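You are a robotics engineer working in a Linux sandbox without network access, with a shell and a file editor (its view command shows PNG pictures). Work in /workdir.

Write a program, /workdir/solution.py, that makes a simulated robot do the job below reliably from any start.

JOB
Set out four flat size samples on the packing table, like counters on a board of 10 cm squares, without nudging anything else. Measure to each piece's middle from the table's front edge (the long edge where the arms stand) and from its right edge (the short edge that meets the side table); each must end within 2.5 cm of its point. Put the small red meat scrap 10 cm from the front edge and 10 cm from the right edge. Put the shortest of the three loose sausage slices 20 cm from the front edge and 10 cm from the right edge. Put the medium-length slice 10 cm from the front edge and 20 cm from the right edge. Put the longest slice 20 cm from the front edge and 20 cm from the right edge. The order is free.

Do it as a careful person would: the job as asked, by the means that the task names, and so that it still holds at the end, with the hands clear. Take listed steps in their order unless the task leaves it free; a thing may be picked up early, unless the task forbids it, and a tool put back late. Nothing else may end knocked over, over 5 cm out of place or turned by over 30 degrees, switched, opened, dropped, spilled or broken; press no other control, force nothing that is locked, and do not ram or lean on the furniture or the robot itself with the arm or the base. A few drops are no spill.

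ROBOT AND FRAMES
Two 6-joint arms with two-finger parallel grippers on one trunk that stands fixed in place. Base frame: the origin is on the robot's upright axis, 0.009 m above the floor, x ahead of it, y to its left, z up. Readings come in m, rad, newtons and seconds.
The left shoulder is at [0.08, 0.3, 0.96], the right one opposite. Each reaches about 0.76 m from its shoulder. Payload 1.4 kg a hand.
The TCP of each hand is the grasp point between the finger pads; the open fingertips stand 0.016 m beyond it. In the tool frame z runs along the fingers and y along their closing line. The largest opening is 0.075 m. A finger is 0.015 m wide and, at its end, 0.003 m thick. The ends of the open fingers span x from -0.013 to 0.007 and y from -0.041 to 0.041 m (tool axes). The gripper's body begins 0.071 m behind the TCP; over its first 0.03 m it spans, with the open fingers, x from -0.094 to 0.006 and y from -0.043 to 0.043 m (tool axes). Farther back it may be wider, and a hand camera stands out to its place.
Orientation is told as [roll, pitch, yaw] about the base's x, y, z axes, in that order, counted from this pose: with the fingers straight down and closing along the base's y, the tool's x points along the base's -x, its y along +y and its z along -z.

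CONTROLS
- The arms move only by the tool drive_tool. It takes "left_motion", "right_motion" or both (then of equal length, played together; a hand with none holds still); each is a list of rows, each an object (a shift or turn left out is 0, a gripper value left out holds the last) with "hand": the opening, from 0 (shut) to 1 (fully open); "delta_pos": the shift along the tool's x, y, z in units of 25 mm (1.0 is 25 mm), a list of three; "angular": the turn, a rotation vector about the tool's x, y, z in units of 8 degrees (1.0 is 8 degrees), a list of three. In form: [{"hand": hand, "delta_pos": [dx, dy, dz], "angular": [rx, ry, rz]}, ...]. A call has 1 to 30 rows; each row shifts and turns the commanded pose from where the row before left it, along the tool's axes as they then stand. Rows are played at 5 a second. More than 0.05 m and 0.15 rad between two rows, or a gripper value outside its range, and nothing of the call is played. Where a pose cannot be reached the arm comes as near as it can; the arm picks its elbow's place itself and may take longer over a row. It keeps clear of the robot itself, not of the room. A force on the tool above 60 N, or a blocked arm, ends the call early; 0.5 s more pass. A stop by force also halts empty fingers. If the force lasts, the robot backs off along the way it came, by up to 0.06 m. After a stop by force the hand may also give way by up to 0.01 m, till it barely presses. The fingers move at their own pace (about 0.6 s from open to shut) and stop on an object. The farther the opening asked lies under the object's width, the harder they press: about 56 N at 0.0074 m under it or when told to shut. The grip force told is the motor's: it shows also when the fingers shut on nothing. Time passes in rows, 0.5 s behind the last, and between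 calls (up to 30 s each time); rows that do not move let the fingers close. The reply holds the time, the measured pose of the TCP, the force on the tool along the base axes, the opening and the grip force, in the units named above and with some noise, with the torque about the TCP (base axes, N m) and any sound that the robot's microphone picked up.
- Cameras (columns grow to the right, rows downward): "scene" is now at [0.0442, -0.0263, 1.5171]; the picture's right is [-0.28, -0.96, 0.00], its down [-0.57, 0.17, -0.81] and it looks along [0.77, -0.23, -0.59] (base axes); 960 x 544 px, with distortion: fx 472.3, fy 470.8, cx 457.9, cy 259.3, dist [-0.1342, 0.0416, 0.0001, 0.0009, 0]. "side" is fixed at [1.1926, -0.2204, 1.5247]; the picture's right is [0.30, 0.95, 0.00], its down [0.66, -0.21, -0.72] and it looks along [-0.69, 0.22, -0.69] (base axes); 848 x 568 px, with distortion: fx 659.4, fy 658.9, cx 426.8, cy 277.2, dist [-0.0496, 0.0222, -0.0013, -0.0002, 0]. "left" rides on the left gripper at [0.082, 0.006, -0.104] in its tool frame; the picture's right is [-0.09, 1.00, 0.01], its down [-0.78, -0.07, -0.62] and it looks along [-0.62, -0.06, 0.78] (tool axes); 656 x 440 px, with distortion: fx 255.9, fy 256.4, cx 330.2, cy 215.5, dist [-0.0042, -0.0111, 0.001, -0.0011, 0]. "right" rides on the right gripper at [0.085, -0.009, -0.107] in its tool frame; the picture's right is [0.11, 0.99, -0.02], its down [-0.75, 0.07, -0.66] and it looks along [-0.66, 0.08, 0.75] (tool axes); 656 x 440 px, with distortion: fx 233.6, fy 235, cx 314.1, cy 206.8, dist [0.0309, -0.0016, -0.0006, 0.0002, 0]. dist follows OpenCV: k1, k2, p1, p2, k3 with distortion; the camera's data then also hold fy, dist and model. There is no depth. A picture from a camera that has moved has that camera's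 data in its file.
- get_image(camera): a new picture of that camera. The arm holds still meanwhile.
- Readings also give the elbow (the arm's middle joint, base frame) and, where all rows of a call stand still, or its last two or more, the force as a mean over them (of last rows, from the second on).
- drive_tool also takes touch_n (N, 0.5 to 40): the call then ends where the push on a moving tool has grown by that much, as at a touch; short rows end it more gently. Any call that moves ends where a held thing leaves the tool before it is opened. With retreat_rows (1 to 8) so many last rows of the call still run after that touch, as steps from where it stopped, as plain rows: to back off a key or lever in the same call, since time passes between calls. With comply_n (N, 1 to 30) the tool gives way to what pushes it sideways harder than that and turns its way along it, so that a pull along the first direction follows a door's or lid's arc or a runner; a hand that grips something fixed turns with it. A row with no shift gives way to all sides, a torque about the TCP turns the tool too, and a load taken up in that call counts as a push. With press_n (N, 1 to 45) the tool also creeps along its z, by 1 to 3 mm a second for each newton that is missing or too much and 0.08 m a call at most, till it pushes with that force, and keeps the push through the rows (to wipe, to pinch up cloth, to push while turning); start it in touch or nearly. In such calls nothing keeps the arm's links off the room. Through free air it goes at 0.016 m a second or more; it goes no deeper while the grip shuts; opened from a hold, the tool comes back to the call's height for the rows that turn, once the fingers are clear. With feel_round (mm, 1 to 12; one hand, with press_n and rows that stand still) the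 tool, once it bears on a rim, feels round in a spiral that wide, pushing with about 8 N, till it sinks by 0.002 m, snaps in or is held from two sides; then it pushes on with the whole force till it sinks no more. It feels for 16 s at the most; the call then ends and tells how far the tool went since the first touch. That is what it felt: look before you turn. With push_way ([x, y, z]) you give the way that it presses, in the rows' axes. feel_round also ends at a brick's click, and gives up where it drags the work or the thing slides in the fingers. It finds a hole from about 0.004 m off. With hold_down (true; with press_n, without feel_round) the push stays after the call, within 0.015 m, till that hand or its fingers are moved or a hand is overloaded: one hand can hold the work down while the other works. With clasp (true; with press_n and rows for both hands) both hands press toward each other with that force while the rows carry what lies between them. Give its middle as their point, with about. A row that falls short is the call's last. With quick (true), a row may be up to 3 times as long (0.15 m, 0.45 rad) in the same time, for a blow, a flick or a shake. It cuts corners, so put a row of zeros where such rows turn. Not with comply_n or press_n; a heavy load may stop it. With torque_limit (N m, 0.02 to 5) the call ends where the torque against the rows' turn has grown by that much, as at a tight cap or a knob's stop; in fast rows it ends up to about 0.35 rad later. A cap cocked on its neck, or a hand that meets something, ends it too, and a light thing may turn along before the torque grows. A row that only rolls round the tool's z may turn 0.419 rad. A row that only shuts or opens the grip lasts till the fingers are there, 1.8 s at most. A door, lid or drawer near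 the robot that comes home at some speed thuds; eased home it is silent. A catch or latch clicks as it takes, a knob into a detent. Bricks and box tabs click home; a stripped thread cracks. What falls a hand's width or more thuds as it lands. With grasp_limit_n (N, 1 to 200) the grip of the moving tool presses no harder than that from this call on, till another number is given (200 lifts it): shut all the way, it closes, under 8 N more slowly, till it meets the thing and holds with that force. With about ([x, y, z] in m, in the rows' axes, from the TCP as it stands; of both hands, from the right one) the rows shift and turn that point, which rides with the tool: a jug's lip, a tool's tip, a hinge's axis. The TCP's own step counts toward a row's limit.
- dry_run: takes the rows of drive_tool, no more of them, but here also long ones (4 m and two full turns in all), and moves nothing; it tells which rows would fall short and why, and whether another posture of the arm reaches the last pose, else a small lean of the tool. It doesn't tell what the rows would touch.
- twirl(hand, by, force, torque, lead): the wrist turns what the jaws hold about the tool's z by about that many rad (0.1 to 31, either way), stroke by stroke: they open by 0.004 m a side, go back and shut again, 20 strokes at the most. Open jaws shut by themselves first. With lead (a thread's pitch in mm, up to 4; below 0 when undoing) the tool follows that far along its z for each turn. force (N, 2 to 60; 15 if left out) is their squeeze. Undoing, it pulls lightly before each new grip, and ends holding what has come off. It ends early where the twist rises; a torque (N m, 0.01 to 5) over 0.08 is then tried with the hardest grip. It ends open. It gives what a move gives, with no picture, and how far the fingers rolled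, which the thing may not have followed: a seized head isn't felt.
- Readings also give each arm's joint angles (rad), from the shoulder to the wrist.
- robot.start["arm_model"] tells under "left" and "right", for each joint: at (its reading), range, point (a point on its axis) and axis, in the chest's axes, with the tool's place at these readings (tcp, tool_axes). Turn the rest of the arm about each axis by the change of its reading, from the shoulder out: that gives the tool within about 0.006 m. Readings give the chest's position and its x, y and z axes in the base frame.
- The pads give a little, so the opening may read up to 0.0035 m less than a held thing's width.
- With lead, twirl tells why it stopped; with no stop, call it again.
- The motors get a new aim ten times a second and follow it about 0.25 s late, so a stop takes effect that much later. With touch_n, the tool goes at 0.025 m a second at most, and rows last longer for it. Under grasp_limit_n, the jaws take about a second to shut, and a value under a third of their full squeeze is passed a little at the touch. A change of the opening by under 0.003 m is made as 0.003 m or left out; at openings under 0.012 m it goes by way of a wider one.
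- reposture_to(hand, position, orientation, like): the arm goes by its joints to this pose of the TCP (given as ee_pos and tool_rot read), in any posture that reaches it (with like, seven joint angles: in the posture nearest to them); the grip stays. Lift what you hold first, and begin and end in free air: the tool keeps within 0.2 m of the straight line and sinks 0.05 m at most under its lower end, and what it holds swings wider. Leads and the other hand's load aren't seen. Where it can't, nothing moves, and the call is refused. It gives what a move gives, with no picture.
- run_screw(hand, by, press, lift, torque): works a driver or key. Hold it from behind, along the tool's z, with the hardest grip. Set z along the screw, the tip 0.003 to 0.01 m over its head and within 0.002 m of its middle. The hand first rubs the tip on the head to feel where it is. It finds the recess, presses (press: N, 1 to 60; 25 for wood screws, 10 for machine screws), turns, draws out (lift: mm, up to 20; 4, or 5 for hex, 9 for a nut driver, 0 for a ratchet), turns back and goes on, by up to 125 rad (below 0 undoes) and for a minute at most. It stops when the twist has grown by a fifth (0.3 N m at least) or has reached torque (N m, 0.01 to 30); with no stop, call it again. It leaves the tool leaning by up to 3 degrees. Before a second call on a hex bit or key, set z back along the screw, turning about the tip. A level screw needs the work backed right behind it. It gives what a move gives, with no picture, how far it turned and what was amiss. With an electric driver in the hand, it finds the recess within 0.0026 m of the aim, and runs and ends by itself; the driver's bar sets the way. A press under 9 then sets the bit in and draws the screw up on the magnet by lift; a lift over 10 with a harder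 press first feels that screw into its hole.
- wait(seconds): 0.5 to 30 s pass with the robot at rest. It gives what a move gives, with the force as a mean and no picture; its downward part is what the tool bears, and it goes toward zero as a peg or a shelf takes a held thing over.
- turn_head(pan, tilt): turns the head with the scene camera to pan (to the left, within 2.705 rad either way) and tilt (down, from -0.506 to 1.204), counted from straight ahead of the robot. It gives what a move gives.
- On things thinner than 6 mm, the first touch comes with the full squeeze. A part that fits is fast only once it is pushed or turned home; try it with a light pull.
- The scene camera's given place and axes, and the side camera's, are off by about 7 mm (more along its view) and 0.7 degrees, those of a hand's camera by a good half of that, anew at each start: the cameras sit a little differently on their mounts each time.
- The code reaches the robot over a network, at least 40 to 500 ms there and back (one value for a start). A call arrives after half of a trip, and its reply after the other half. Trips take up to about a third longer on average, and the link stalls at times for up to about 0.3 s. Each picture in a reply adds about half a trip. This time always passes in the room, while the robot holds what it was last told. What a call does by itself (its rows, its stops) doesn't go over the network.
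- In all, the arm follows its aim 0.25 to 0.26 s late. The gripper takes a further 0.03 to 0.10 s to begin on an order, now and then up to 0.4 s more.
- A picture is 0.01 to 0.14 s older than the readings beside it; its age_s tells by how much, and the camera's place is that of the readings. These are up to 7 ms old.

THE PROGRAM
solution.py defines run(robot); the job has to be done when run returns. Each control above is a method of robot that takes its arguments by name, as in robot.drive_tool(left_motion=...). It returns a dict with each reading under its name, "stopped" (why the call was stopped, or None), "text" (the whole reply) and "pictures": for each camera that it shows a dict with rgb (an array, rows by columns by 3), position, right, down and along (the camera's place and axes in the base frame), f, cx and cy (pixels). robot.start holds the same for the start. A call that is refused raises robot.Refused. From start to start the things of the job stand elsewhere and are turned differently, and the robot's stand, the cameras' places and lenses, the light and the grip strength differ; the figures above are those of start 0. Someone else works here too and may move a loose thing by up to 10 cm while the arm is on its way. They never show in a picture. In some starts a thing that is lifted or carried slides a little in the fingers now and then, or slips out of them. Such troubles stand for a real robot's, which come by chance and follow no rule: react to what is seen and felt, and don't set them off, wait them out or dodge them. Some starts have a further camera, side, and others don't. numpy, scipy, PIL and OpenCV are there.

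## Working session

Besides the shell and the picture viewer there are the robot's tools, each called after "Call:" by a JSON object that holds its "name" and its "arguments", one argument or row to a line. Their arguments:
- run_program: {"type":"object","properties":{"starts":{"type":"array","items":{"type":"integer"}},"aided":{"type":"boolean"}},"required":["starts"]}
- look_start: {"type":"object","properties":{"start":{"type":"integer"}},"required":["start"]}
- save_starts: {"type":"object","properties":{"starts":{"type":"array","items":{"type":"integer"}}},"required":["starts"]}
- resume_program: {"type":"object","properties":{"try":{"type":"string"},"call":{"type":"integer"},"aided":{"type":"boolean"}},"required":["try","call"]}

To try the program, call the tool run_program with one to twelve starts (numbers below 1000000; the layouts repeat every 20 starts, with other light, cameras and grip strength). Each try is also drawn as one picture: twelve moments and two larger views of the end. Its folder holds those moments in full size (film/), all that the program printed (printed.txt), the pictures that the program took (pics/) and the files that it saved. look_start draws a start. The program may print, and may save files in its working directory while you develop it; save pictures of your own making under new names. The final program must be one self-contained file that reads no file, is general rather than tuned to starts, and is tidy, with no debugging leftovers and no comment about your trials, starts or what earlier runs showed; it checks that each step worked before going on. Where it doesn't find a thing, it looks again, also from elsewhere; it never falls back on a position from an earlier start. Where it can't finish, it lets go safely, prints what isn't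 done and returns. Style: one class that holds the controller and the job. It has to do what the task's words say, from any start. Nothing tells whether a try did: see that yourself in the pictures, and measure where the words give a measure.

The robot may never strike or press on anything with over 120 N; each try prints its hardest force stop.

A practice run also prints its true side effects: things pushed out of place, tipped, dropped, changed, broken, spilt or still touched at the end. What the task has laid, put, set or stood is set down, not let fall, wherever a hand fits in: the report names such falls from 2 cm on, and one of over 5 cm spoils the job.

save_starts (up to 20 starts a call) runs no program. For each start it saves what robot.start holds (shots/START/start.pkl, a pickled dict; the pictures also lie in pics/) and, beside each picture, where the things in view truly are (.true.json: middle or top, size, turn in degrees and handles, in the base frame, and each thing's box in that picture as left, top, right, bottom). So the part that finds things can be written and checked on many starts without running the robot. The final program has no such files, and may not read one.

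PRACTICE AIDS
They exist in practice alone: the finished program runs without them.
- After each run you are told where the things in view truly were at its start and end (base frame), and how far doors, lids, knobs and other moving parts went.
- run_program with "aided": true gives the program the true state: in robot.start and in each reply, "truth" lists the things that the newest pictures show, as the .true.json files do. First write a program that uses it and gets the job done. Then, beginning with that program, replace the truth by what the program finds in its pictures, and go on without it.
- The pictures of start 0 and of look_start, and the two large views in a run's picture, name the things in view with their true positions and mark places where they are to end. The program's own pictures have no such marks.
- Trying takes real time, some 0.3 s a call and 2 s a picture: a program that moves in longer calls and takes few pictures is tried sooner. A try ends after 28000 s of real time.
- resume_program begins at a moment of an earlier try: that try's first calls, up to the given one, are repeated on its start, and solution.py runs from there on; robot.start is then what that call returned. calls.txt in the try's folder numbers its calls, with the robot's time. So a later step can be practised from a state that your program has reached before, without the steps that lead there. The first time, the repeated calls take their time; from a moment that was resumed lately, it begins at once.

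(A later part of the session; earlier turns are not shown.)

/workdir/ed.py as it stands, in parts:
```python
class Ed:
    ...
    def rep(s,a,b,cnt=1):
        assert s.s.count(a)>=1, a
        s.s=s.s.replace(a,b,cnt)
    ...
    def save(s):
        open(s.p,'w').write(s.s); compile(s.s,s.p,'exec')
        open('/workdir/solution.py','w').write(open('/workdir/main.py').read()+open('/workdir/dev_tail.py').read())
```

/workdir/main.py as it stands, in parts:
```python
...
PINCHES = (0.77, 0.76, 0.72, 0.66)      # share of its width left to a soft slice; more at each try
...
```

```bash
cd /workdir && sed -n 420,800p main.py
```

```text
    plain = ~patch.cut[outermost]
    if plain.sum() < 8:
        return None
    middle = np.linalg.lstsq(ways[plain], reach[plain], rcond=None)[0]
    if np.std((ways @ middle - reach)[plain]) > 0.001 + 0.025 * piece.length:
        return None
    edge = extent(piece, toward) / 2 * level_way(toward)
    return piece.at + edge, np.r_[middle, 0] + edge


def recognise(piece, choices, eye, radius):
    """The piece's nearest match within the radius, from the first list of patches that has one; or None."""
    for choice in choices + [[part for patch in patches for part in patch.parts] for patches in choices]:
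        matches = filter(None, (match_outline(piece, patch, eye) for patch in choice))
        match = min(matches, key=lambda pair: np.linalg.norm(pair[0] - pair[1]), default=None)
        if match and np.linalg.norm(match[0] - match[1]) < radius:
            return match
    return None


def oval_mask(pieces, span, margin=0.0):
    """Which cells of a square map the pieces cover."""
    x, y = np.meshgrid(span, span, indexing="ij")
    mask = np.zeros(x.shape, bool)
    for piece in pieces:
        dx, dy = x - piece.at[0], y - piece.at[1]
        along = (dx * np.cos(piece.heading) + dy * np.sin(piece.heading)) / (piece.length / 2 + margin)
        across = (dy * np.cos(piece.heading) - dx * np.sin(piece.heading)) / (piece.width / 2 + margin)
        mask |= along ** 2 + across ** 2 <= 1
    return mask


def find_clutter(view, pieces):
    """The cells of the planning map under things other than the pieces, found by their outlines."""
    light = cv2.GaussianBlur(np.log(view.rgb.mean(2, dtype=np.float32) + 10), (0, 0), 1.0)
    edges = np.nan_to_num(sample(view, np.hypot(*np.gradient(light)), grid(0 * UP, np.eye(3), PLAN_SPAN, PLAN_SPAN)))
    inner = np.outer(PLAN_SPAN > 0.035, PLAN_SPAN > 0.035)
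    marks = (edges > max(0.028, 4 * np.median(edges[inner]))) & inner & ~oval_mask(pieces, PLAN_SPAN, 0.01)
    labels, _ = ndimage.label(ndimage.binary_closing(marks, iterations=2), np.ones((3, 3)))
    clutter = np.zeros(marks.shape, np.uint8)
    for label in np.nonzero(np.bincount(labels.ravel())[1:] > 150)[0] + 1:
        cv2.fillConvexPoly(clutter, cv2.convexHull(np.argwhere(labels == label)[:, ::-1].astype(np.int32)), 1)
    return clutter > 0


def certainty(pieces):
    """The share of the pieces that is found; a scrap that touches a slice might be a bit of that slice."""
    return sum(1 if piece.alone or name != SCRAP else 0.5 for name, piece in pieces.items()) / len(GOALS)


def find_fingertip(view, light, side):
    """Where the dark finger at this y ends, as seen on the plane of its flat face; or None."""
    zs, ys = np.arange(-0.015, 0.05, 0.00025), np.arange(-0.02, 0.02, 0.00025)
    origin = np.array([TIP[0], side, 0])
    patch = sample(view, light, grid(origin, np.eye(3)[:, [2, 1]], zs, ys))
    for contrast in (0.7, 0.55, 0.4, 0.28):
        labels, _ = ndimage.label(patch < np.nanpercentile(patch[:20], 10) + contrast)
        rows, columns = np.nonzero(labels == np.bincount(labels[:20].ravel())[1:].argmax() + 1)
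        end, neck = rows > rows.max() - 10, rows > rows.max() - 45
        if 50 < rows.max() < len(zs) - 10 and np.ptp(ys[columns[end]]) < 0.006 and np.ptp(ys[columns[neck]]) < 0.013:
            return origin + [0, ys[columns[end]].mean(), zs[rows.max()]]
    return None


def find_camera_offset(view, opening):
    """How far a hand's camera sits off its given place (tool frame), by the fingertips; or None."""
    light = np.log(view.rgb.mean(2, dtype=np.float32) + 10)
    span = opening + 0.003
    tips = [find_fingertip(view, light, side * span / 2) for side in (-1, 1)]
    if any(tip is None for tip in tips):
        return None
    apart = tips[1] - tips[0]
    if abs(apart[2]) > 0.003 or abs(span / apart[1] - 1) > 0.2:
        return None
    return TIP - view.place - span / apart[1] * (np.mean(tips, 0) - view.place)


# ---------------------------------------------------------------- the job

class SampleLayout:
    """Controller for both arms and the job itself."""

    def __init__(self, robot):
        self.robot = robot
        self.reading = robot.start
        self.chest = np.array(robot.start["chest position"])
        self.arms = {}
        for hand in HANDS:
            camera = as_view(robot.start["pictures"][hand])
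            reframe(camera, *read_pose(self.reading, hand))
            offset = find_camera_offset(camera, robot.start[f"{hand}_width"])
            self.arms[hand] = SimpleNamespace(
                model=robot.start["arm_model"][hand],
                command=read_pose(self.reading, hand),   # the pose last sent to the arm
                bend=np.zeros(7),               # true joint angles less read ones
                bend_doubt=np.diag(PLAY ** 2),  # their covariance
                shift=np.zeros(3),              # true place less reckoned place, table frame
                doubt=FIRST_DOUBT,              # how far the shift may be off
                attitude=None,                  # the true tool axes last asked for
                housing=camera.place - 0.014 * camera.axes[:, 2],
                camera_offsets=[] if offset is None else [offset],
                sightings=[], low=False, pinching=False)
        self.corner, self.axes = np.zeros(3), np.eye(3)
        self.head = None
        self.pieces = {}
        self.sizes = {}
        self.clutter = None
        self.scrap_flat = True
        self.failed_yaws = {name: [] for name in GOALS}

    # ------------------------------------------------------------ the whole job

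    def run(self):
        tries = dict.fromkeys(GOALS, 0)
        try:
            for hand in HANDS:
                self.park(hand)
            self.survey()
            while sum(tries.values()) < MOST_MOVES and (move := self.next_move(tries)):
                name, spot, grip = move
                try:
                    self.pick(self.pieces[name], spot, grip, tries[name])
                    self.place(self.pieces[name], spot, grip)
                except (Setback, self.robot.Refused) as setback:
                    print(f"Setback with the {name}: {setback}.")
                    self.failed_yaws[name].append(grip.yaw)
                tries[name] += 1
                self.withdraw(grip.hand)
                self.survey()
        except (Setback, self.robot.Refused) as setback:
            print(f"Stopped: {setback}.")
        self.report()

    def miss(self, name):
        return np.linalg.norm(self.pieces[name].at[:2] - GOALS[name])

    def report(self):
        for name in GOALS:
            if name not in self.pieces:
                print(f"Not done: the {name} was not found.")
            elif self.miss(name) > ALLOWED_MISS:
                print(f"Not done: the {name} lies {100 * self.miss(name):.1f} cm from its point.")
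            elif name == SCRAP and not self.scrap_flat:
                print(f"Not done: the {name} is at its point but may stand on its edge.")
            else:
                print(f"The {name} lies {100 * self.miss(name):.1f} cm from its point.")

    def next_move(self, tries):
        """The piece to move next, where to and with which grip; None if there is nothing to do."""
        due = [name for name in GOALS if name in self.pieces
               and (self.miss(name) > min(AIMED_MISS + 0.001 * tries[name], ALLOWED_MISS)
                    or name == SCRAP and not self.scrap_flat and tries[name] < 8)]

        def blocked(name):
            others = [self.pieces[other] for other in due if other != name]
            goal, size = np.r_[GOALS[name], 0], self.pieces[name].length
            return any(np.linalg.norm(border(other, other.at, other.heading) - goal, axis=1).min() < 0.3 * size + 0.01
                       or np.linalg.norm(other.at - goal) < 0.03 for other in others)

        for name in sorted(due, key=lambda name: (blocked(name), tries[name] // 6)):
            piece = self.pieces[name]
            spots = [] if blocked(name) else [np.r_[GOALS[name], 0]]
            for spot in spots + self.waiting_spots(piece):
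                grip = self.plan_grip(piece, spot, HANDS)
                if grip is not None:
                    return name, spot, grip
        return None

    # ------------------------------------------------------------ picking and placing

    def pick(self, piece, spot, grip, tries):
        self.straddle(piece, spot, grip)
        self.arms[grip.hand].pinching = True
        if piece.firm:
            self.pinch_scrap(piece, grip)
        else:
            self.pinch_slice(piece, grip, tries)

    def straddle(self, piece, spot, grip):
        """Sets the open fingertips on the table on either side of the piece's middle."""
        hand = grip.hand
        arm = self.arms[hand]
        arm.sightings = []
        lookout = self.lookout(piece, grip, 0.075)
        self.reach_out(hand, lookout, grip.tool, max(grip.opening, 0.05))
        if not self.sight(hand, piece, needed=False):
            self.glide(hand, lookout + 0.035 * grip.tool[:, 1], grip.tool)
            self.sight(hand, piece, needed=True)
        better = self.plan_grip(piece, spot, [hand])
        if better is None:
            raise Setback("it is out of reach")
        vars(grip).update(vars(better))
        arm.low = True
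        self.glide(hand, self.lookout(piece, grip, 0.04), grip.tool, grip.opening)
        self.sight(hand, piece, needed=not piece.firm)      # glare or a rim may hide the small scrap
        for _ in range(4):
            self.settle(hand, grip.tip + 0.02 * UP, grip.tool)
            self.touch_down(hand, grip.tip, grip.tool)
            self.sight(hand, piece, needed=not piece.firm, touching=True)
            off = (self.tip_pose(hand)[0] - grip.tip) @ turn(grip.yaw * UP)
            if abs(off[0]) < 0.002 + 0.08 * piece.length and abs(off[1]) < grip.margin - 0.002:
                grip.offset = (piece.at - self.tip_pose(hand)[0]) @ turn(grip.yaw * UP) * [1, 0, 0]
                self.glide(hand, grip.tip - 0.006 * UP, grip.tool, free=False)
                return
            self.rise(hand, 0.018)
        raise Setback("the fingers did not come down round it")

    def pinch_slice(self, piece, grip, tries):
        """Closes the jaws a little way into a soft slice."""
        hand = grip.hand
        opening = PINCHES[min(tries, len(PINCHES) - 1)] * piece.width
        self.jaws(hand, piece.width + 0.012, piece.width, opening)
        if self.reading[f"{hand}_width"] < opening - 0.001:     # jaws that overshot must not open again
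            self.jaws(hand, self.reading[f"{hand}_width"])

    def pinch_scrap(self, piece, grip):
        """Closes the jaws a little farther each time, until they hold the firm scrap lightly."""
        hand = grip.hand
        self.scrap_flat = False
        lengthwise = abs(np.sin(grip.askew)) > 0.7
        span = extent(piece, grip.yaw + np.pi / 2)
        self.jaws(hand, span + 0.009)
        opening = min(0.92 * piece.width, 0.0083) + (0 if lengthwise else 2 * (span - piece.width))
        for _ in range(12):
            self.jaws(hand, opening + 0.007, opening, force=GRIP_FORCE if lengthwise else 200)
            force = self.reading[f"{hand}_finger_force"]
            if GRIP_FORCE / 2 < force < 2.4 * GRIP_FORCE:
                self.glide(hand, grip.tip + 0.006 * UP, grip.tool)      # rubbing on the table also reads as force
                if self.reading[f"{hand}_finger_force"] > GRIP_FORCE / 2:
                    return
                self.jaws(hand, max(span, self.reading[f"{hand}_width"]) + 0.01)
                self.glide(hand, grip.tip - 0.007 * UP, grip.tool, stride=0.005, free=False)
            opening += 0.0003 if force >= 2.4 * GRIP_FORCE else -0.0011
            if opening < 0.0025:
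                break
        raise Setback("the fingers found no hold on it")

    def place(self, piece, spot, grip):
        """Carries the held piece low to its spot, sets it on the table and lets go."""
        hand = grip.hand
        release = self.plan_release(piece, spot, grip)
        height = self.carrying_height(piece, grip, release)
        self.rise(hand, 0.014)
        self.check_hold(piece, grip)
        self.rise(hand, height)
        self.glide(hand, release.tip + height * UP, release.tool, stride=0.012)
        self.check_hold(piece, grip)
        self.settle(hand, release.tip + 0.014 * UP, release.tool)
        self.touch_down(hand, release.tip, release.tool)
        width = self.reading[f"{hand}_width"]
        self.let_go(hand)
        if piece.firm:
            self.scrap_flat = FLAT_GRIP[0] <= width <= FLAT_GRIP[1]
            if width < FLAT_GRIP[0]:    # it stands on its edge: a finger brushes it over
                self.glide(hand, release.tip + 0.012 * UP + 0.022 * release.tool[:, 1], release.tool, stride=0.004)

    def let_go(self, hand):
        width = self.reading[f"{hand}_width"]
        self.jaws(hand, width + 0.005, 1.4 * width + 0.01)
        self.arms[hand].pinching = False

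    def withdraw(self, hand):
        """Sets down whatever the hand may still hold, lifts it straight off the table and parks it."""
        arm = self.arms[hand]
        if arm.pinching:
            with suppress(Setback):
                self.touch_down(hand, self.tip_pose(hand)[0] * [1, 1, 0], arm.attitude)
            self.let_go(hand)
        if arm.low:
            for height, stride in ((0.03, 0.006), (0.075, 0.025)):
                with suppress(Setback):
                    self.rise(hand, height, stride)
            arm.low = False
        self.park(hand)

    # ------------------------------------------------------------ planning

    def obstacles(self, moved):
        """Height and distance map of everything that the hand has to keep off."""
        def layer(height, mask):
            outside, inside = (cv2.distanceTransform(part.astype(np.uint8), cv2.DIST_L2, 5) for part in (~mask, mask))
            return height, (outside - inside).clip(-500, 500) * PLAN_STEP

        x, y = np.meshgrid(PLAN_SPAN, PLAN_SPAN, indexing="ij")
        others = oval_mask([piece for piece in self.pieces.values() if piece is not moved], PLAN_SPAN)
        depth = ndimage.distance_transform_edt(self.clutter) * PLAN_STEP
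        rim = (x > -0.008) & (np.minimum(x, y) < RIM_WIDTH / 2)
        return [layer(PIECE_HEIGHT, others), layer(RIM_HEIGHT, rim), layer(0.018, self.clutter),
                layer(0.045, depth > 0.04), layer(0.1, (y < -0.04) & (x > 0))]

    def hand_clearance(self, hand, obstacles, tips, tools, openings):
        """For each pose, how far the fingers and body, and how far the camera, stay from obstacles."""
        shut, spread = (np.vstack(hand_parts(opening)) for opening in (0.0, 1.0))
        points = shut - TIP + np.reshape(openings, (-1, 1, 1)) * (spread - shut)
        points = tips[:, None] + points @ tools.transpose(0, 2, 1)
        housing = tips + tools @ (self.arms[hand].housing - TIP)
        return (clearance(obstacles, points).min(1),
                np.minimum(clearance(obstacles, housing), housing[:, 2]) - 0.018)

    def crowding(self, hand, obstacles, tips, tools, openings):
        """A cost for poses that bring the hand near obstacles; infinite where it would hit one."""
        fingers, camera = self.hand_clearance(hand, obstacles, tips, tools, openings)
        cost = 6 * shortfall(fingers, 0.016) + 6 * shortfall(camera, 0.02)
        return np.where((fingers > -0.003) & (camera > 0), cost, np.inf)

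    def reachable(self, hand, tips, tools, spare=0.08):
        return self.joints_for(hand, tips, tools, spare)[1]

    def plan_grip(self, piece, spot, hands, off_middle=0.0):
        """The best way to pinch the piece such that the same hand and tilt can lay it on the spot.

        A slice whose middle is out of reach is taken nearer its end. Where the jaws cannot stand
        square to the scrap they stand off to one side, so that a finger rakes it straight.
        """
        obstacles = self.obstacles(piece)
        yaw, tilt = (part.ravel() for part in np.meshgrid(YAWS, TILTS))
        tools = attitude(yaw, tilt)
        askew = (piece.heading - yaw + np.pi / 2) % np.pi - np.pi / 2
        slant = tilt / np.radians(42)
        pad = np.interp(np.degrees(tilt), (0, 20, 35), (0.0046, 0.0023, -0.0025 if piece.firm else 0.0005))
        behind = pad[:, None] * level_way(yaw) + off_middle * level_way(yaw + askew)
        span = extent(piece, yaw + np.pi / 2)
        awkward = 2.5 * np.sin(askew) ** 2 + slant ** 4 + 0.3 * shortfall(slant, 0.15) + 0.1 * yaw ** 2
        if piece.firm:      # tilted fingers meet it only with a narrow corner and may squeeze it out ahead
            awkward += (3 * np.sin(askew) ** 4 + 3 * slant ** 3 + (1 + 3 * slant) * np.sin(2 * askew) ** 4
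                        + 6 * slant * shortfall(clearance(obstacles, piece.at + 0.02 * level_way(yaw)), 0.045))
        for failed in self.failed_yaws[piece.name][1:]:
            awkward += 1.5 * np.exp(-((yaw - failed) / 0.3) ** 2)
        best = None
        for hand in hands:
            usable = self.reachable(hand, piece.at - behind + 0.022 * UP, tools)
            if not usable.any():
                continue
            landing = np.where(self.reachable(hand, spot - behind + 0.022 * UP, tools),
                               self.crowding(hand, obstacles, spot - behind, tools, piece.width + 0.016), np.inf)
            landing = np.repeat(landing.reshape(len(TILTS), -1).min(1), len(YAWS))
            for wanted, rake in product((0.013, 0.009, 0.006), (0, RAKE, -RAKE) if piece.firm else (0,)):
                tips = piece.at - behind + rake * tools[:, :, 1]
                opening = np.minimum(span + 2 * (wanted + abs(rake)), OPENING)
                margin = (opening - span) / 2 - abs(rake)
                closing = [self.crowding(hand, obstacles, tips, tools, part) for part in np.linspace(span, opening, 5)]
                cost = (np.max(closing, 0) + landing + 4 * shortfall(margin, 0.013) + awkward
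                        + (0.4 if rake else 6 * piece.firm * np.sin(askew) ** 2))
                cost[~usable | (margin < 0.004)] = np.inf
                i = cost.argmin()
                if cost[i] < (np.inf if best is None else best.cost):
                    best = SimpleNamespace(cost=cost[i], hand=hand, yaw=yaw[i], tilt=tilt[i], tool=tools[i],
                                           tip=tips[i], opening=opening[i], askew=askew[i], margin=margin[i])
        if best is None and not piece.firm and not off_middle:
            return self.plan_grip(piece, spot, hands, 0.28 * piece.length)
        return best

    def lookout(self, piece, grip, height):
        """A place at this height from which the hand sees all of the piece, as far as there is room."""
        ahead = np.array([-0.8 * height, -0.4 * height, 0, 0.02, 0.04])
        places = grip.tip + height * UP + ahead[:, None] * level_way(grip.yaw)
        tools = np.tile(grip.tool, (len(places), 1, 1))
        room = np.min(self.hand_clearance(grip.hand, self.obstacles(piece), places, tools, OPENING), 0)
        in_view = [open_ground(piece, eye) for eye in places + grip.tool @ (self.arms[grip.hand].housing - TIP)]
        return places[(2 * np.minimum(room, 0.015) + np.minimum(in_view, 0.016)).argmax()]

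    def plan_release(self, piece, spot, grip):
        """The hand's pose that lays the held piece on the spot, turned to leave room all round."""
        hand = grip.hand
        obstacles = self.obstacles(piece)
        now = self.hand_yaw(hand)
        yaw = now + np.radians(np.arange(-120, 121, 4.0))
        tools = attitude(yaw, np.full_like(yaw, grip.tilt))
        tips = spot - turn(yaw[:, None] * UP) @ grip.offset
        outline = border(piece, spot, yaw + grip.askew / 2)
        cost = (self.crowding(hand, obstacles, tips, tools, self.reading[f"{hand}_width"] + 0.016)
                + 6 * shortfall(clearance(obstacles, outline).min(1), 0.025) + 0.5 * (yaw - now) ** 2)
        for name, other in self.pieces.items():
            if other is not piece and self.miss(name) > ALLOWED_MISS:
                apart = np.linalg.norm(outline - np.r_[GOALS[name], 0], axis=2).min(1)
                cost += 3 * shortfall(apart - other.length / 2, 0.025)
        cost[~self.reachable(hand, tips + 0.018 * UP, tools, spare=0.06)] = np.inf
        i = cost.argmin()
        if not np.isfinite(cost[i]):
            raise Setback("the hand cannot lay it there")
        return SimpleNamespace(tip=tips[i], tool=tools[i], yaw=yaw[i])
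```

```bash
cd /workdir && sed -n 800,1170p main.py; cat dev_tail.py; cat chk.py
```

```text
        return SimpleNamespace(tip=tips[i], tool=tools[i], yaw=yaw[i])

    def carrying_height(self, piece, grip, release):
        """The lowest height at which the hand and the piece clear everything on their way."""
        obstacles = self.obstacles(piece)
        share = np.linspace(0, 1, 25)
        start = self.tip_pose(grip.hand)[0] * [1, 1, 0]
        yaw = self.hand_yaw(grip.hand) + share * (release.yaw - self.hand_yaw(grip.hand))
        tools = attitude(yaw, np.full_like(yaw, grip.tilt))
        for height in np.arange(0.016, 0.045, 0.004):
            tips = start + share[:, None] * (release.tip - start) + height * UP
            outline = border(piece, tips + turn(yaw[:, None] * UP) @ grip.offset, yaw + grip.askew / 2)
            room = self.hand_clearance(grip.hand, obstacles, tips, tools, self.reading[f"{grip.hand}_width"])
            if min(np.min(room), clearance(obstacles, outline).min()) > 0.011:
                break
        return height

    def waiting_spots(self, piece):
        """Free places for a piece that cannot go to its point in one move."""
        x, y = np.meshgrid(np.arange(0.06, 0.25, 0.02), np.arange(0.05, 0.3, 0.02))
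        spots = np.c_[x.ravel(), y.ravel(), np.zeros(x.size)]
        cost = 6 * shortfall(clearance(self.obstacles(piece), spots), piece.length / 2 + 0.02)
        for name, other in self.pieces.items():
            if other is not piece:
                apart = np.linalg.norm(spots[:, :2] - GOALS[name], axis=1)
                cost += 3 * shortfall(apart, (piece.length + other.length) / 2)
        cost[np.linalg.norm(spots - piece.at, axis=1) < 0.04] = np.inf
        return list(spots[np.argsort(cost)[:3]])

    # ------------------------------------------------------------ seeing with the head

    def head_view(self, pan, tilt):
        if self.head is None or np.abs(np.subtract(self.head, (pan, tilt))).max() > 0.05:
            self.head = (float(pan), float(min(tilt, 1.15)))
            self.reading = self.robot.turn_head(pan=self.head[0], tilt=self.head[1])
            self.reading = self.robot.wait(seconds=0.5)
        view = as_view(self.robot.get_image(camera="scene")["pictures"]["scene"])
        level(view)
        return view

    def look_at_corner(self, aside):
        """A head picture of the work area, in the table frame, which it sets anew; or None."""
        if self.clutter is None:
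            for pan, tilt in ((0, 0.9), (-0.45, 0.85), (0.45, 0.85)):
                frame = find_corner(self.head_view(pan + aside[0], tilt + aside[1]), BENCH_HEIGHT)
                if frame is not None:
                    self.corner, self.axes = frame
                    break
            else:
                return None
        x, y, z = self.corner + self.axes @ [0.18, 0.15, 0] - [0.03, 0, 1.5]
        view = self.head_view(np.arctan2(y, x) + aside[0], np.arctan2(-z, np.hypot(x, y)) + aside[1])
        frame = find_corner(view, BENCH_HEIGHT)
        if frame is None:
            return None
        self.corner, self.axes = frame
        reframe(view, *frame)
        return view

    def look_from_above(self, place):
        """A picture from the nearer hand held high over this place; or None."""
        if self.clutter is None:
            return None
        hand = "left" if (self.corner + self.axes @ place)[1] > 0 else "right"
        self.reach_out(hand, place + 0.13 * UP, attitude(0.0, np.radians(-10)), OPENING)
        view = self.hand_view(hand)
        self.park(hand)
        return view

    def survey(self):
        """Maps the table with the arms parked; looks again from elsewhere for what is missing."""
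        self.pieces = {}
        for aside in ((0, 0), (0.3, 0.15), (-0.3, -0.15)):
            if certainty(self.pieces) < 1 and (view := self.look_at_corner(aside)):
                found, clutter = self.find_pieces(view)
                if certainty(found) >= certainty(self.pieces):
                    self.pieces, self.clutter = found, clutter
        for place in np.array([[0.07, 0.09, 0], [0.07, 0.28, 0]]):
            if certainty(self.pieces) < 1 and (view := self.look_from_above(place)):
                for name, piece in self.find_pieces(view)[0].items():
                    if all(np.linalg.norm(piece.at - other.at) > other.width / 2 for other in self.pieces.values()):
                        self.pieces = max(self.pieces, {**self.pieces, name: piece}, key=certainty)

    def find_pieces(self, view):
        """The loose pieces by name, and the map of all else. Patches are cut up only while a piece is missing."""
        found = {}
        for least in REDNESS:
            patches = sorted(red_patches(view, 0.4 * PIECE_HEIGHT, least), key=lambda patch: -patch.bulge)
            patches = [patch for patch in patches if patch.at[:2].min() > 0]
            covered = ndimage.binary_erosion(find_clutter(view, patches), iterations=3)
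            patches = [p for p in patches if not covered[tuple(((p.at[:2] - PLAN_SPAN[0]) / PLAN_STEP).astype(int))]]
            for count in range(len(patches) + 1):
                cut_up = [part for patch in patches[:count] for part in patch.parts] + patches[count:]
                found = max(found, self.name_pieces(cut_up), key=certainty)
            if certainty(found) == 1:
                break
        if not self.sizes and all(name in found for name in SLICES):
            self.sizes = {name: found[name].area for name in SLICES}
        for name, piece in found.items():
            piece.name, piece.firm = name, name == SCRAP
        return found, find_clutter(view, found.values())

    def name_pieces(self, patches):
        """Names the slices by their lengths at first sight, and by their sizes from then on."""
        patches = sorted((p for p in patches if p.whole), key=lambda p: -p.redness)
        slices = [p for p in patches if 0.035 < p.length < 0.14 and 0.014 < p.width < 0.055 and p.oval > 0.88][:3]
        slices = sorted((p for p in slices if p.redness > 0.65 * slices[0].redness), key=lambda p: p.length)
        found = dict(zip(SLICES, slices)) if len(slices) == 3 and not self.sizes else {}
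        for patch in slices if self.sizes else ():
            unlike, name = min((abs(np.log(patch.area / size)), name) for name, size in self.sizes.items())
            if unlike < 0.25:
                found[name] = patch
        scraps = [p for p in patches if p.length < 0.03 and p.width > 0.004]
        return {**found, SCRAP: max(scraps, key=lambda p: p.alone)} if scraps else found

    # ------------------------------------------------------------ seeing with a hand

    def hand_view(self, hand):
        """A picture from the hand, in the table frame.

        Each one also refines the camera's place on the hand (by the fingertips) and the hand's
        true attitude (by the room's lines).
        """
        arm = self.arms[hand]
        self.reading = self.robot.wait(seconds=0.5)
        view = as_view(self.robot.get_image(camera=hand)["pictures"][hand])
        tcp, tool = read_pose(self.reading, hand)
        reframe(view, tcp, tool)
        opening = self.reading[f"{hand}_width"]
        offset = find_camera_offset(view, opening) if opening > 0.04 else None
        if offset is not None:
            if not arm.camera_offsets:
                arm.sightings = []
            arm.camera_offsets.append(offset)
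        if arm.camera_offsets:
            view.place = view.place + np.median(arm.camera_offsets, 0)
        for part in hand_parts(opening):
            cv2.fillConvexPoly(view.hidden, cv2.convexHull(project(view, part).astype(np.int32)), 1)

        normals, lengths = line_planes(view)
        tool = self.tip_pose(hand)[1]
        if fix := square_up(normals, lengths, tool.T, (9, 9, 9)):
            to_base = self.axes @ tool
            self.learn_bend(hand, to_base @ fix[0], to_base @ fix[1] @ to_base.T)
        tip, tool = self.tip_pose(hand)
        reframe(view, TIP - tool.T @ tip, tool.T)
        return view

    def learn_bend(self, hand, twist, twist_doubt):
        """A Kalman step: shares out among the joints by how much the hand is seen turned (base axes)."""
        arm = self.arms[hand]
        effect = forward_kinematics(arm.model, self.joints(hand)[None] + arm.bend)[2][0, 3:]
        doubt = arm.bend_doubt + np.diag((0.15 * PLAY) ** 2)
        spread = effect @ doubt @ effect.T + twist_doubt + np.diag(np.radians([0.25, 0.25, 1.4]) ** 2)
        gain = doubt @ effect.T @ np.linalg.inv(spread) / max(1, twist @ np.linalg.solve(spread, twist) / 16)
        arm.bend, arm.bend_doubt = arm.bend + gain @ twist, doubt - gain @ effect @ doubt

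    def sight(self, hand, target, needed, touching=False):
        """Works out where the hand truly is from the pieces in its picture; tells if the target is among them."""
        arm = self.arms[hand]
        view = self.hand_view(hand)
        patches = [red_patches(view, OUTLINE_HEIGHT, least) for least in REDNESS]
        tip, tool = self.tip_pose(hand)
        seen, fresh = False, []
        for piece in [target] if touching else self.pieces.values():
            choices = patches if piece is target else [[patch for patch in patches[0] if patch.whole]]
            if match := recognise(piece, choices, view.place, 0.015 + 2 * arm.doubt):
                point, image = match + OUTLINE_HEIGHT * UP
                distance = np.linalg.norm(image - view.place)
                fresh.append(SimpleNamespace(
                    reading=self.reading, eye=(view.place - tip) @ tool, way=(image - view.place) @ tool / distance,
                    point=point, error=0.0015 if piece is target else 0.001 + 0.025 * distance))
                seen |= piece is target
        for older in arm.sightings if seen else ():
            older.error *= 3 if touching else 1.7
        arm.sightings += fresh
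        change = self.fit_sightings(hand, touching)
        if change is None or needed and not seen:
            arm.shift, arm.doubt = arm.shift * [0.5, 0.5, 1], FIRST_DOUBT
            raise Setback("the pieces do not lie as they were mapped")
        arm.shift = arm.shift + change
        if touching and seen:
            arm.doubt = 0.007
        return seen

    def fit_sightings(self, hand, touching):
        """The change of the arm's shift that lays each line of sight through its point; None if none does."""
        arm = self.arms[hand]
        rows = [np.diag([1 / arm.doubt, 1 / arm.doubt, 1 / (0.0001 if touching else arm.doubt / 2)])]
        sums = [np.zeros(3)]
        for sighting in arm.sightings:
            tip, tool = self.tip_pose(hand, sighting.reading)
            way = tool @ sighting.way
            rows.append((np.eye(3) - np.outer(way, way)) / sighting.error)
            sums.append(rows[-1] @ (sighting.point - tip - tool @ sighting.eye))
        rows, sums = np.concatenate(rows), np.concatenate(sums)
        change = np.linalg.lstsq(rows, sums, rcond=None)[0]
        return change if np.abs(rows @ change - sums).max() < 4 else None

    def check_hold(self, piece, grip):
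        """Makes sure that the lifted piece is in the fingers: by feel if it is firm, else by sight."""
        hand = grip.hand
        if piece.firm and self.reading[f"{hand}_finger_force"] > 0.4 * GRIP_FORCE:
            return
        view = self.hand_view(hand)
        tip = self.tip_pose(hand)[0]
        for patch in red_patches(view, tip[2] + OUTLINE_HEIGHT, REDNESS[0]):
            ahead, aside = ((patch.cells - tip[:2]) @ turn(self.hand_yaw(hand) * UP)[:2, :2]).T
            between_fingers = (np.abs(aside) < piece.width / 3) & (np.abs(ahead) < 0.012)
            middle = max(ahead.min() + piece.length / 2, ahead.max() - piece.length / 2)
            if between_fingers.any() and middle > grip.offset[0] - 0.013:   # an end left on the table looks nearer
                return
        raise Setback("it is not between the fingers")

    # ------------------------------------------------------------ moving

    def true_arm(self, hand):
        """The arm's model with its bend allowed for, and the base frame's place of that model's origin."""
        arm = self.arms[hand]
        at = np.array(arm.model["at"])
        read, bent = forward_kinematics(arm.model, np.array([at, at + arm.bend]))[0]
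        return {**arm.model, "at": at - arm.bend}, self.chest + read - bent

    def tip_pose(self, hand, reading=None):
        """The fingertips' true place and the true tool axes in the table frame, now or at an earlier reading."""
        arm, reading = self.arms[hand], reading or self.reading
        model, root = self.true_arm(hand)
        angles = np.array([reading[f"{hand}_joint angles"]])
        (tcp,), (tool,), _ = forward_kinematics(model, angles)
        rounding = read_pose(reading, hand)[0] - self.chest - forward_kinematics(arm.model, angles)[0][0]
        return self.axes.T @ (root + tcp + rounding + tool @ TIP - self.corner) + arm.shift, self.axes.T @ tool

    def hand_yaw(self, hand):
        closing = self.tip_pose(hand)[1][:, 1]
        return np.arctan2(-closing[0], closing[1])

    def joints_for(self, hand, tips, tools, spare=0.02):
        """What the joints have to read for true poses of the fingertips, and which of them are in reach."""
        model, root = self.true_arm(hand)
        tcps = self.corner + (tips - tools @ TIP - self.arms[hand].shift) @ self.axes.T
        return inverse_kinematics(model, tcps - root, self.axes @ tools, spare)

    def joints(self, hand):
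        return np.array(self.reading[f"{hand}_joint angles"])

    def play(self, hand, rows, **options):
        """Plays rows. False if the arm fell short or its hold loosened; any other stop is a setback."""
        for first in range(0, len(rows), 30):
            self.reading = self.robot.drive_tool(**{f"{hand}_motion": rows[first:first + 30]}, **options)
            stop = self.reading["stopped"]
            if stop or "out of reach" in self.reading["text"]:
                self.arms[hand].command = read_pose(self.reading, hand)
                if stop and "left the tool" not in stop:
                    raise Setback(stop)
                return False
        return True

    def jaws(self, hand, *openings, force=200):
        """Sets the jaws to each opening in turn, with at most this force, and lets them come to rest."""
        rows = [{"hand": float(min(opening / OPENING, 1))} for opening in openings + 3 * openings[-1:]]
        if not self.play(hand, rows, grasp_limit_n=force):
            self.play(hand, rows[-3:])

    def drive(self, hand, path, opening=None, free=True):
        """Follows rows of joint angles, leading each joint by as much as friction holds it back.

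        What is still missed after a move through free air is allowed for in the next one.
        """
        arm = self.arms[hand]
        at, led = self.joints(hand), []
        for angles in path:
            way = np.sign(angles - at) * (np.abs(angles - at) > 0.002)
            at = np.where(way, angles, at)
            led.append(angles + way * FRICTION)
        tcps, tools, _ = forward_kinematics(arm.model, np.array(led + [path[-1]]))
        *poses, aim = zip(tcps + self.chest, tools)
        rows = [] if opening is None else [{"hand": float(opening / OPENING)}]
        for pose in poses:
            for tcp, tool in zip(*between(arm.command, pose, steps_needed(arm.command, pose, 0.045, 0.14))):
                last_tcp, last_tool = arm.command
                rows.append({"delta_pos": (last_tool.T @ (tcp - last_tcp) / 0.025).tolist(),
                             "angular": (np.degrees(turn_vector(last_tool.T @ tool)) / 8).tolist()})
                arm.command = tcp, tool
        if not self.play(hand, rows):
            return False
        tcp, tool = read_pose(self.reading, hand)
        if free:
            arm.command = (arm.command[0] + 0.3 * (tcp - aim[0]),
                           turn(0.3 * turn_vector(tool @ aim[1].T)) @ arm.command[1])
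        return True

    def glide(self, hand, tip, tool, opening=None, stride=0.025, free=True):
        """Moves the fingertips straight to a true pose."""
        self.arms[hand].attitude = tool
        for _ in range(3):
            start, end = self.tip_pose(hand), (tip, tool)
            poses = between(start, end, steps_needed(start, end, stride, 4 * stride))
            if self.drive(hand, self.joints_for(hand, *poses)[0], opening, free):
                return
        raise Setback("the arm fell short")

    def settle(self, hand, tip, tool):
        """Moves the fingertips to a pose, and again while they stand off it."""
        for _ in range(4):
            miss = tip - self.tip_pose(hand)[0]
            if np.linalg.norm(miss[:2]) < 0.0025 and abs(miss[2]) < 0.006:
                return
            self.glide(hand, tip, tool, stride=0.012)

    def rise(self, hand, height, stride=0.006):
        """Lifts the fingertips straight up to about this height."""
        tip, tool = self.tip_pose(hand)[0], self.arms[hand].attitude
        for _ in range(3):
            if self.tip_pose(hand)[0][2] < height - 0.004:
                self.glide(hand, np.r_[tip[:2], height], tool, stride=stride)

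    def touch_down(self, hand, tip, tool):
        """Lowers the fingertips in short steps until they stop following, and leaves them pressing lightly."""
        arm = self.arms[hand]
        for depth in np.arange(0.002, 0.035, 0.003):
            before = self.tip_pose(hand)[0][2]
            self.glide(hand, tip - depth * UP, tool, stride=0.005, free=False)
            height = self.tip_pose(hand)[0][2]
            if before - height < 0.001 and height + depth > 0.005:
                if height > 0.004 + arm.doubt:
                    arm.doubt = FIRST_DOUBT
                    raise Setback("the fingers met something above the table")
                arm.shift = arm.shift - height * UP
                return
        raise Setback("the table was not felt")

    def swing(self, hand, end, opening=None):
        """Moves through free air to these joint angles, all joints turning evenly."""
        for _ in range(3):
            start = self.joints(hand)
            poses = zip(*forward_kinematics(self.arms[hand].model, np.array([start, end]))[:2])
            count = max(steps_needed(*poses, 0.03, 0.1), int(np.abs(end - start).max() / 0.15))
            if self.drive(hand, np.linspace(start, end, count + 1)[1:], opening):
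                return
        raise Setback("the arm fell short")

    def folded(self, hand, bearing):
        """Joint angles with the arm drawn in and the hand high, facing the given way."""
        model = self.arms[hand].model
        tcp = (self.chest + model["point"][0]) * [1, 1, 0] + 0.26 * level_way(bearing) + (BENCH_HEIGHT + 0.17) * UP
        return inverse_kinematics(model, tcp[None] - self.chest, attitude(bearing, np.radians(15))[None], 0.02)[0][0]

    def bearing(self, hand, place):
        way = place - self.chest - self.arms[hand].model["point"][0]
        return np.arctan2(way[1], way[0])

    def reach_out(self, hand, tip, tool, opening):
        """From the parked pose: turns toward the place first, then stretches out to it."""
        self.swing(hand, self.folded(hand, self.bearing(hand, self.corner + self.axes @ tip)), opening)
        self.swing(hand, self.joints_for(hand, tip[None], tool[None])[0][0])

    def park(self, hand):
        """Draws the lifted arm in and turns it aside, out of the head's view."""
        self.swing(hand, self.folded(hand, self.bearing(hand, read_pose(self.reading, hand)[0])))
        self.swing(hand, self.folded(hand, HANDS[hand] * np.radians(55)))


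def run(robot):
    SampleLayout(robot).run()


SIDE = False
MOST_MOVES = 12
import functools, traceback
np.set_printoptions(precision=1, suppress=True, linewidth=200)
_log = open('debug.txt', 'w')
def _p(*a): print(*a, file=_log, flush=True)
_n = [0]
def _wrap(name, after):
    f = getattr(SampleLayout, name)
    @functools.wraps(f)
    def g(self, *a, **k):
        try:
            r = f(self, *a, **k)
        except Exception as e:
            _p('  !!', name, repr(e)); raise
        _p('%5.1f #%d' % (self.reading['t'], _n[0]), name, *after(self, r, *a, **k))
        return r
    setattr(SampleLayout, name, g)
def _tip(s, h): 
    t, R = s.tip_pose(h)
    return 'tip', t * 1000, 'w %.1f f %.1f' % (s.reading[h + '_width'] * 1000, s.reading[h + '_finger_force']), 'tilt %.0f roll %.1f' % (np.degrees(np.arccos(min(1, -R[2, 2]))), np.degrees(R[2, 1]))
_wrap('survey', lambda s, r: ['corner', s.corner * 1000] + ['\n     %s %s %.0fx%.0f h%.0f oval %.2f red %.2f' % (n, p.at[:2] * 1000, p.length * 1000, p.width * 1000, np.degrees(p.heading), p.oval, p.redness) for n, p in s.pieces.items()])
_wrap('plan_grip', lambda s, r, *a: [None] if r is None else [r.hand, 'cost %.1f yaw %.0f tilt %.0f open %.0f' % (r.cost, np.degrees(r.yaw), np.degrees(r.tilt), r.opening * 1000), 'tip', r.tip * 1000, 'to', a[1][:2] * 1000])
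_wrap('plan_release', lambda s, r, *a: [r.tip * 1000, 'yaw %.0f' % np.degrees(r.yaw)])
_wrap('carrying_height', lambda s, r, *a: [round(r * 1000)])
_wrap('sight', lambda s, r, h, *a, **k: ['shift', s.arms[h].shift * 1000, 'bend', np.degrees(s.arms[h].bend[3:]), 'n', len(s.arms[h].sightings), 'seen', r, 'cam', len(s.arms[h].camera_offsets), *_tip(s, h)[:2]])
_wrap('check_hold', lambda s, r, p, g: [s.reading[g.hand + '_width'], s.reading[g.hand + '_finger_force'], 'end nan'])
_wrap('touch_down', lambda s, r, h, *a: ['shift', s.arms[h].shift * 1000, *_tip(s, h)])
for _m in ('glide', 'jaws'):
    _wrap(_m, lambda s, r, h, *a, **k: _tip(s, h))
class _R:
    def __init__(s, r): s._r = r; s.start = r.start; s.Refused = r.Refused
    def __getattr__(s, n):
        f = getattr(s._r, n)
        def g(*a, **k):
            _n[0] += 1
            r = f(*a, **k)
            if n == 'drive_tool':
                h = 'left' if 'left_motion' in k else 'right'
                print(_n[0], len(k[h + '_motion']), r['t'], r[h + '_ee_pos'], r[h + '_tool_rot'], r[h + '_ft_force'], r[h + '_width'], r[h + '_finger_force'], [l for l in r['text'].split('\n') if not l.startswith(('left_', 'right_', 't:', 'chest', 'head', 'right joints', 'left joints'))], file=_calls, flush=True)
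            return r
        return g
_calls = open('drive.txt', 'w')
def run(robot):
    SampleLayout(_R(robot)).run()
# usage: lines "start sx sy sz ax ay bx by cx cy" (scrap, short, medium, long)
import sys,numpy as np,an2
G=np.array([[.1,.1],[.2,.1],[.1,.2],[.2,.2]])
for l in sys.stdin:
    v=l.split()
    if not v: continue
    s=int(v[0]); v=np.array(v[1:],float)/1000
    o,R,T=an2.truth(s%20)
    P=v.reshape(4,2)
    e=(P-o[:2])@R[:2,:2]-G
    print(s,' '.join('(%3.0f,%3.0f)'%tuple(x*1000) for x in e),'max %.0f'%(1000*np.linalg.norm(e,axis=1).max()))
```

```bash
cd /workdir && cp main.py main_v8.py && python - <<'E'
from ed import Ed
e=Ed()
e.rep("""        opening = PINCHES[min(tries, len(PINCHES) - 1)] * piece.width
""","""        waist = piece.width * np.sqrt(1 - (2 * grip.off_middle / piece.length) ** 2)
        opening = PINCHES[min(tries, len(PINCHES) - 1)] * waist
""")
e.rep("""                    best = SimpleNamespace(cost=cost[i], hand=hand, yaw=yaw[i], tilt=tilt[i], tool=tools[i],
                                           tip=tips[i], opening=opening[i], askew=askew[i], margin=margin[i])
""","""                    best = SimpleNamespace(
                        cost=cost[i], hand=hand, yaw=yaw[i], tilt=tilt[i], tool=tools[i], tip=tips[i],
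                        opening=opening[i], askew=askew[i], margin=margin[i], off_middle=off_middle)
""")
e.rep("0.28 * piece.length)","0.2 * piece.length)")
e.save()
E
python -c "import solution" && ls runs | tail -5; cat ed.py; cat moves.py
```

```text
029_start12
029_start17
029_start27
029_start3
029_start6
class Ed:
    def __init__(s,p='/workdir/main.py'): s.p=p; s.s=open(p).read()
    def rep(s,a,b,cnt=1):
        assert s.s.count(a)>=1, a
        s.s=s.s.replace(a,b,cnt)
    def cut(s,a,b,new):
        i=s.s.index(a); j=s.s.index(b,i) if b else len(s.s); s.s=s.s[:i]+new+s.s[j:]
    def save(s):
        open(s.p,'w').write(s.s); compile(s.s,s.p,'exec')
        open('/workdir/solution.py','w').write(open('/workdir/main.py').read()+open('/workdir/dev_tail.py').read())
# one line a move
import sys,re,glob
only=[a[1:] for a in sys.argv[1:] if a.startswith('-')]
for d in [a for a in sys.argv[1:] if not a.startswith('-')]:
    txt=open(d+'/debug.txt').read(); parts=re.split(r'\n(?= *[\d.]+ #\d+ survey)',txt)
    def pcs(p): return {m[1][:3]:(float(m[2]),float(m[3]),int(m[4]),int(m[5]),int(m[6])) for m in re.finditer(r'(shortest|medium|longest|meat) \w+ \[ *([-\d.]+) +([-\d.]+) *\] (\d+)x(\d+) h(-?\d+)',p)}
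    for p,q in zip(parts,parts[1:]):
        P,Q=pcs(p),pcs(q); G=re.findall(r'plan_grip (\w+) cost (\S+) yaw (\S+) tilt (\d+) open (\d+) tip \[ *([-\d.]+) +([-\d.]+).*to \[ *([\d.]+) +([\d.]+)',p)
        if not G or not P: continue
        g=G[-1]; n=min(P,key=lambda k:abs(P[k][0]-float(g[5]))+abs(P[k][1]-float(g[6]))); a=P[n]; b=Q.get(n)
        pre=re.split(r'plan_release',p)[0]; J=re.findall(r'jaws .* w (\S+) f (\S+)',pre); H=re.findall(r'check_hold ([\d.]+) (\S+) end (\S+)',p); E=re.findall(r"!! (\w+) \w+\('(.{0,28})",p)
        if 'bad' in only and not E or 'mea' in only and n!='mea' or 'sl' in only and n=='mea': continue
        print('s'+d.split('start')[1],'t'+p.split()[0].split('.')[0],n,g[0][0],'(%.0f,%.0f) %dx%d'%a[:4],'y%s t%s a%d'%(g[2],g[3],(a[4]-int(g[2])+90)%180-90),'td%d'%re.split(' jaws ',p)[0].count('touch_down'),J and '/'.join(J[-1])+'x%d'%len(J),' '.join('%.1f/%s,%s'%(float(h[0])*1000,h[1],h[2].replace('nan','')) for h in H),b and '-> (%.0f,%.0f) %dx%d'%b[:4],*(E[:1] and E[0]))
```

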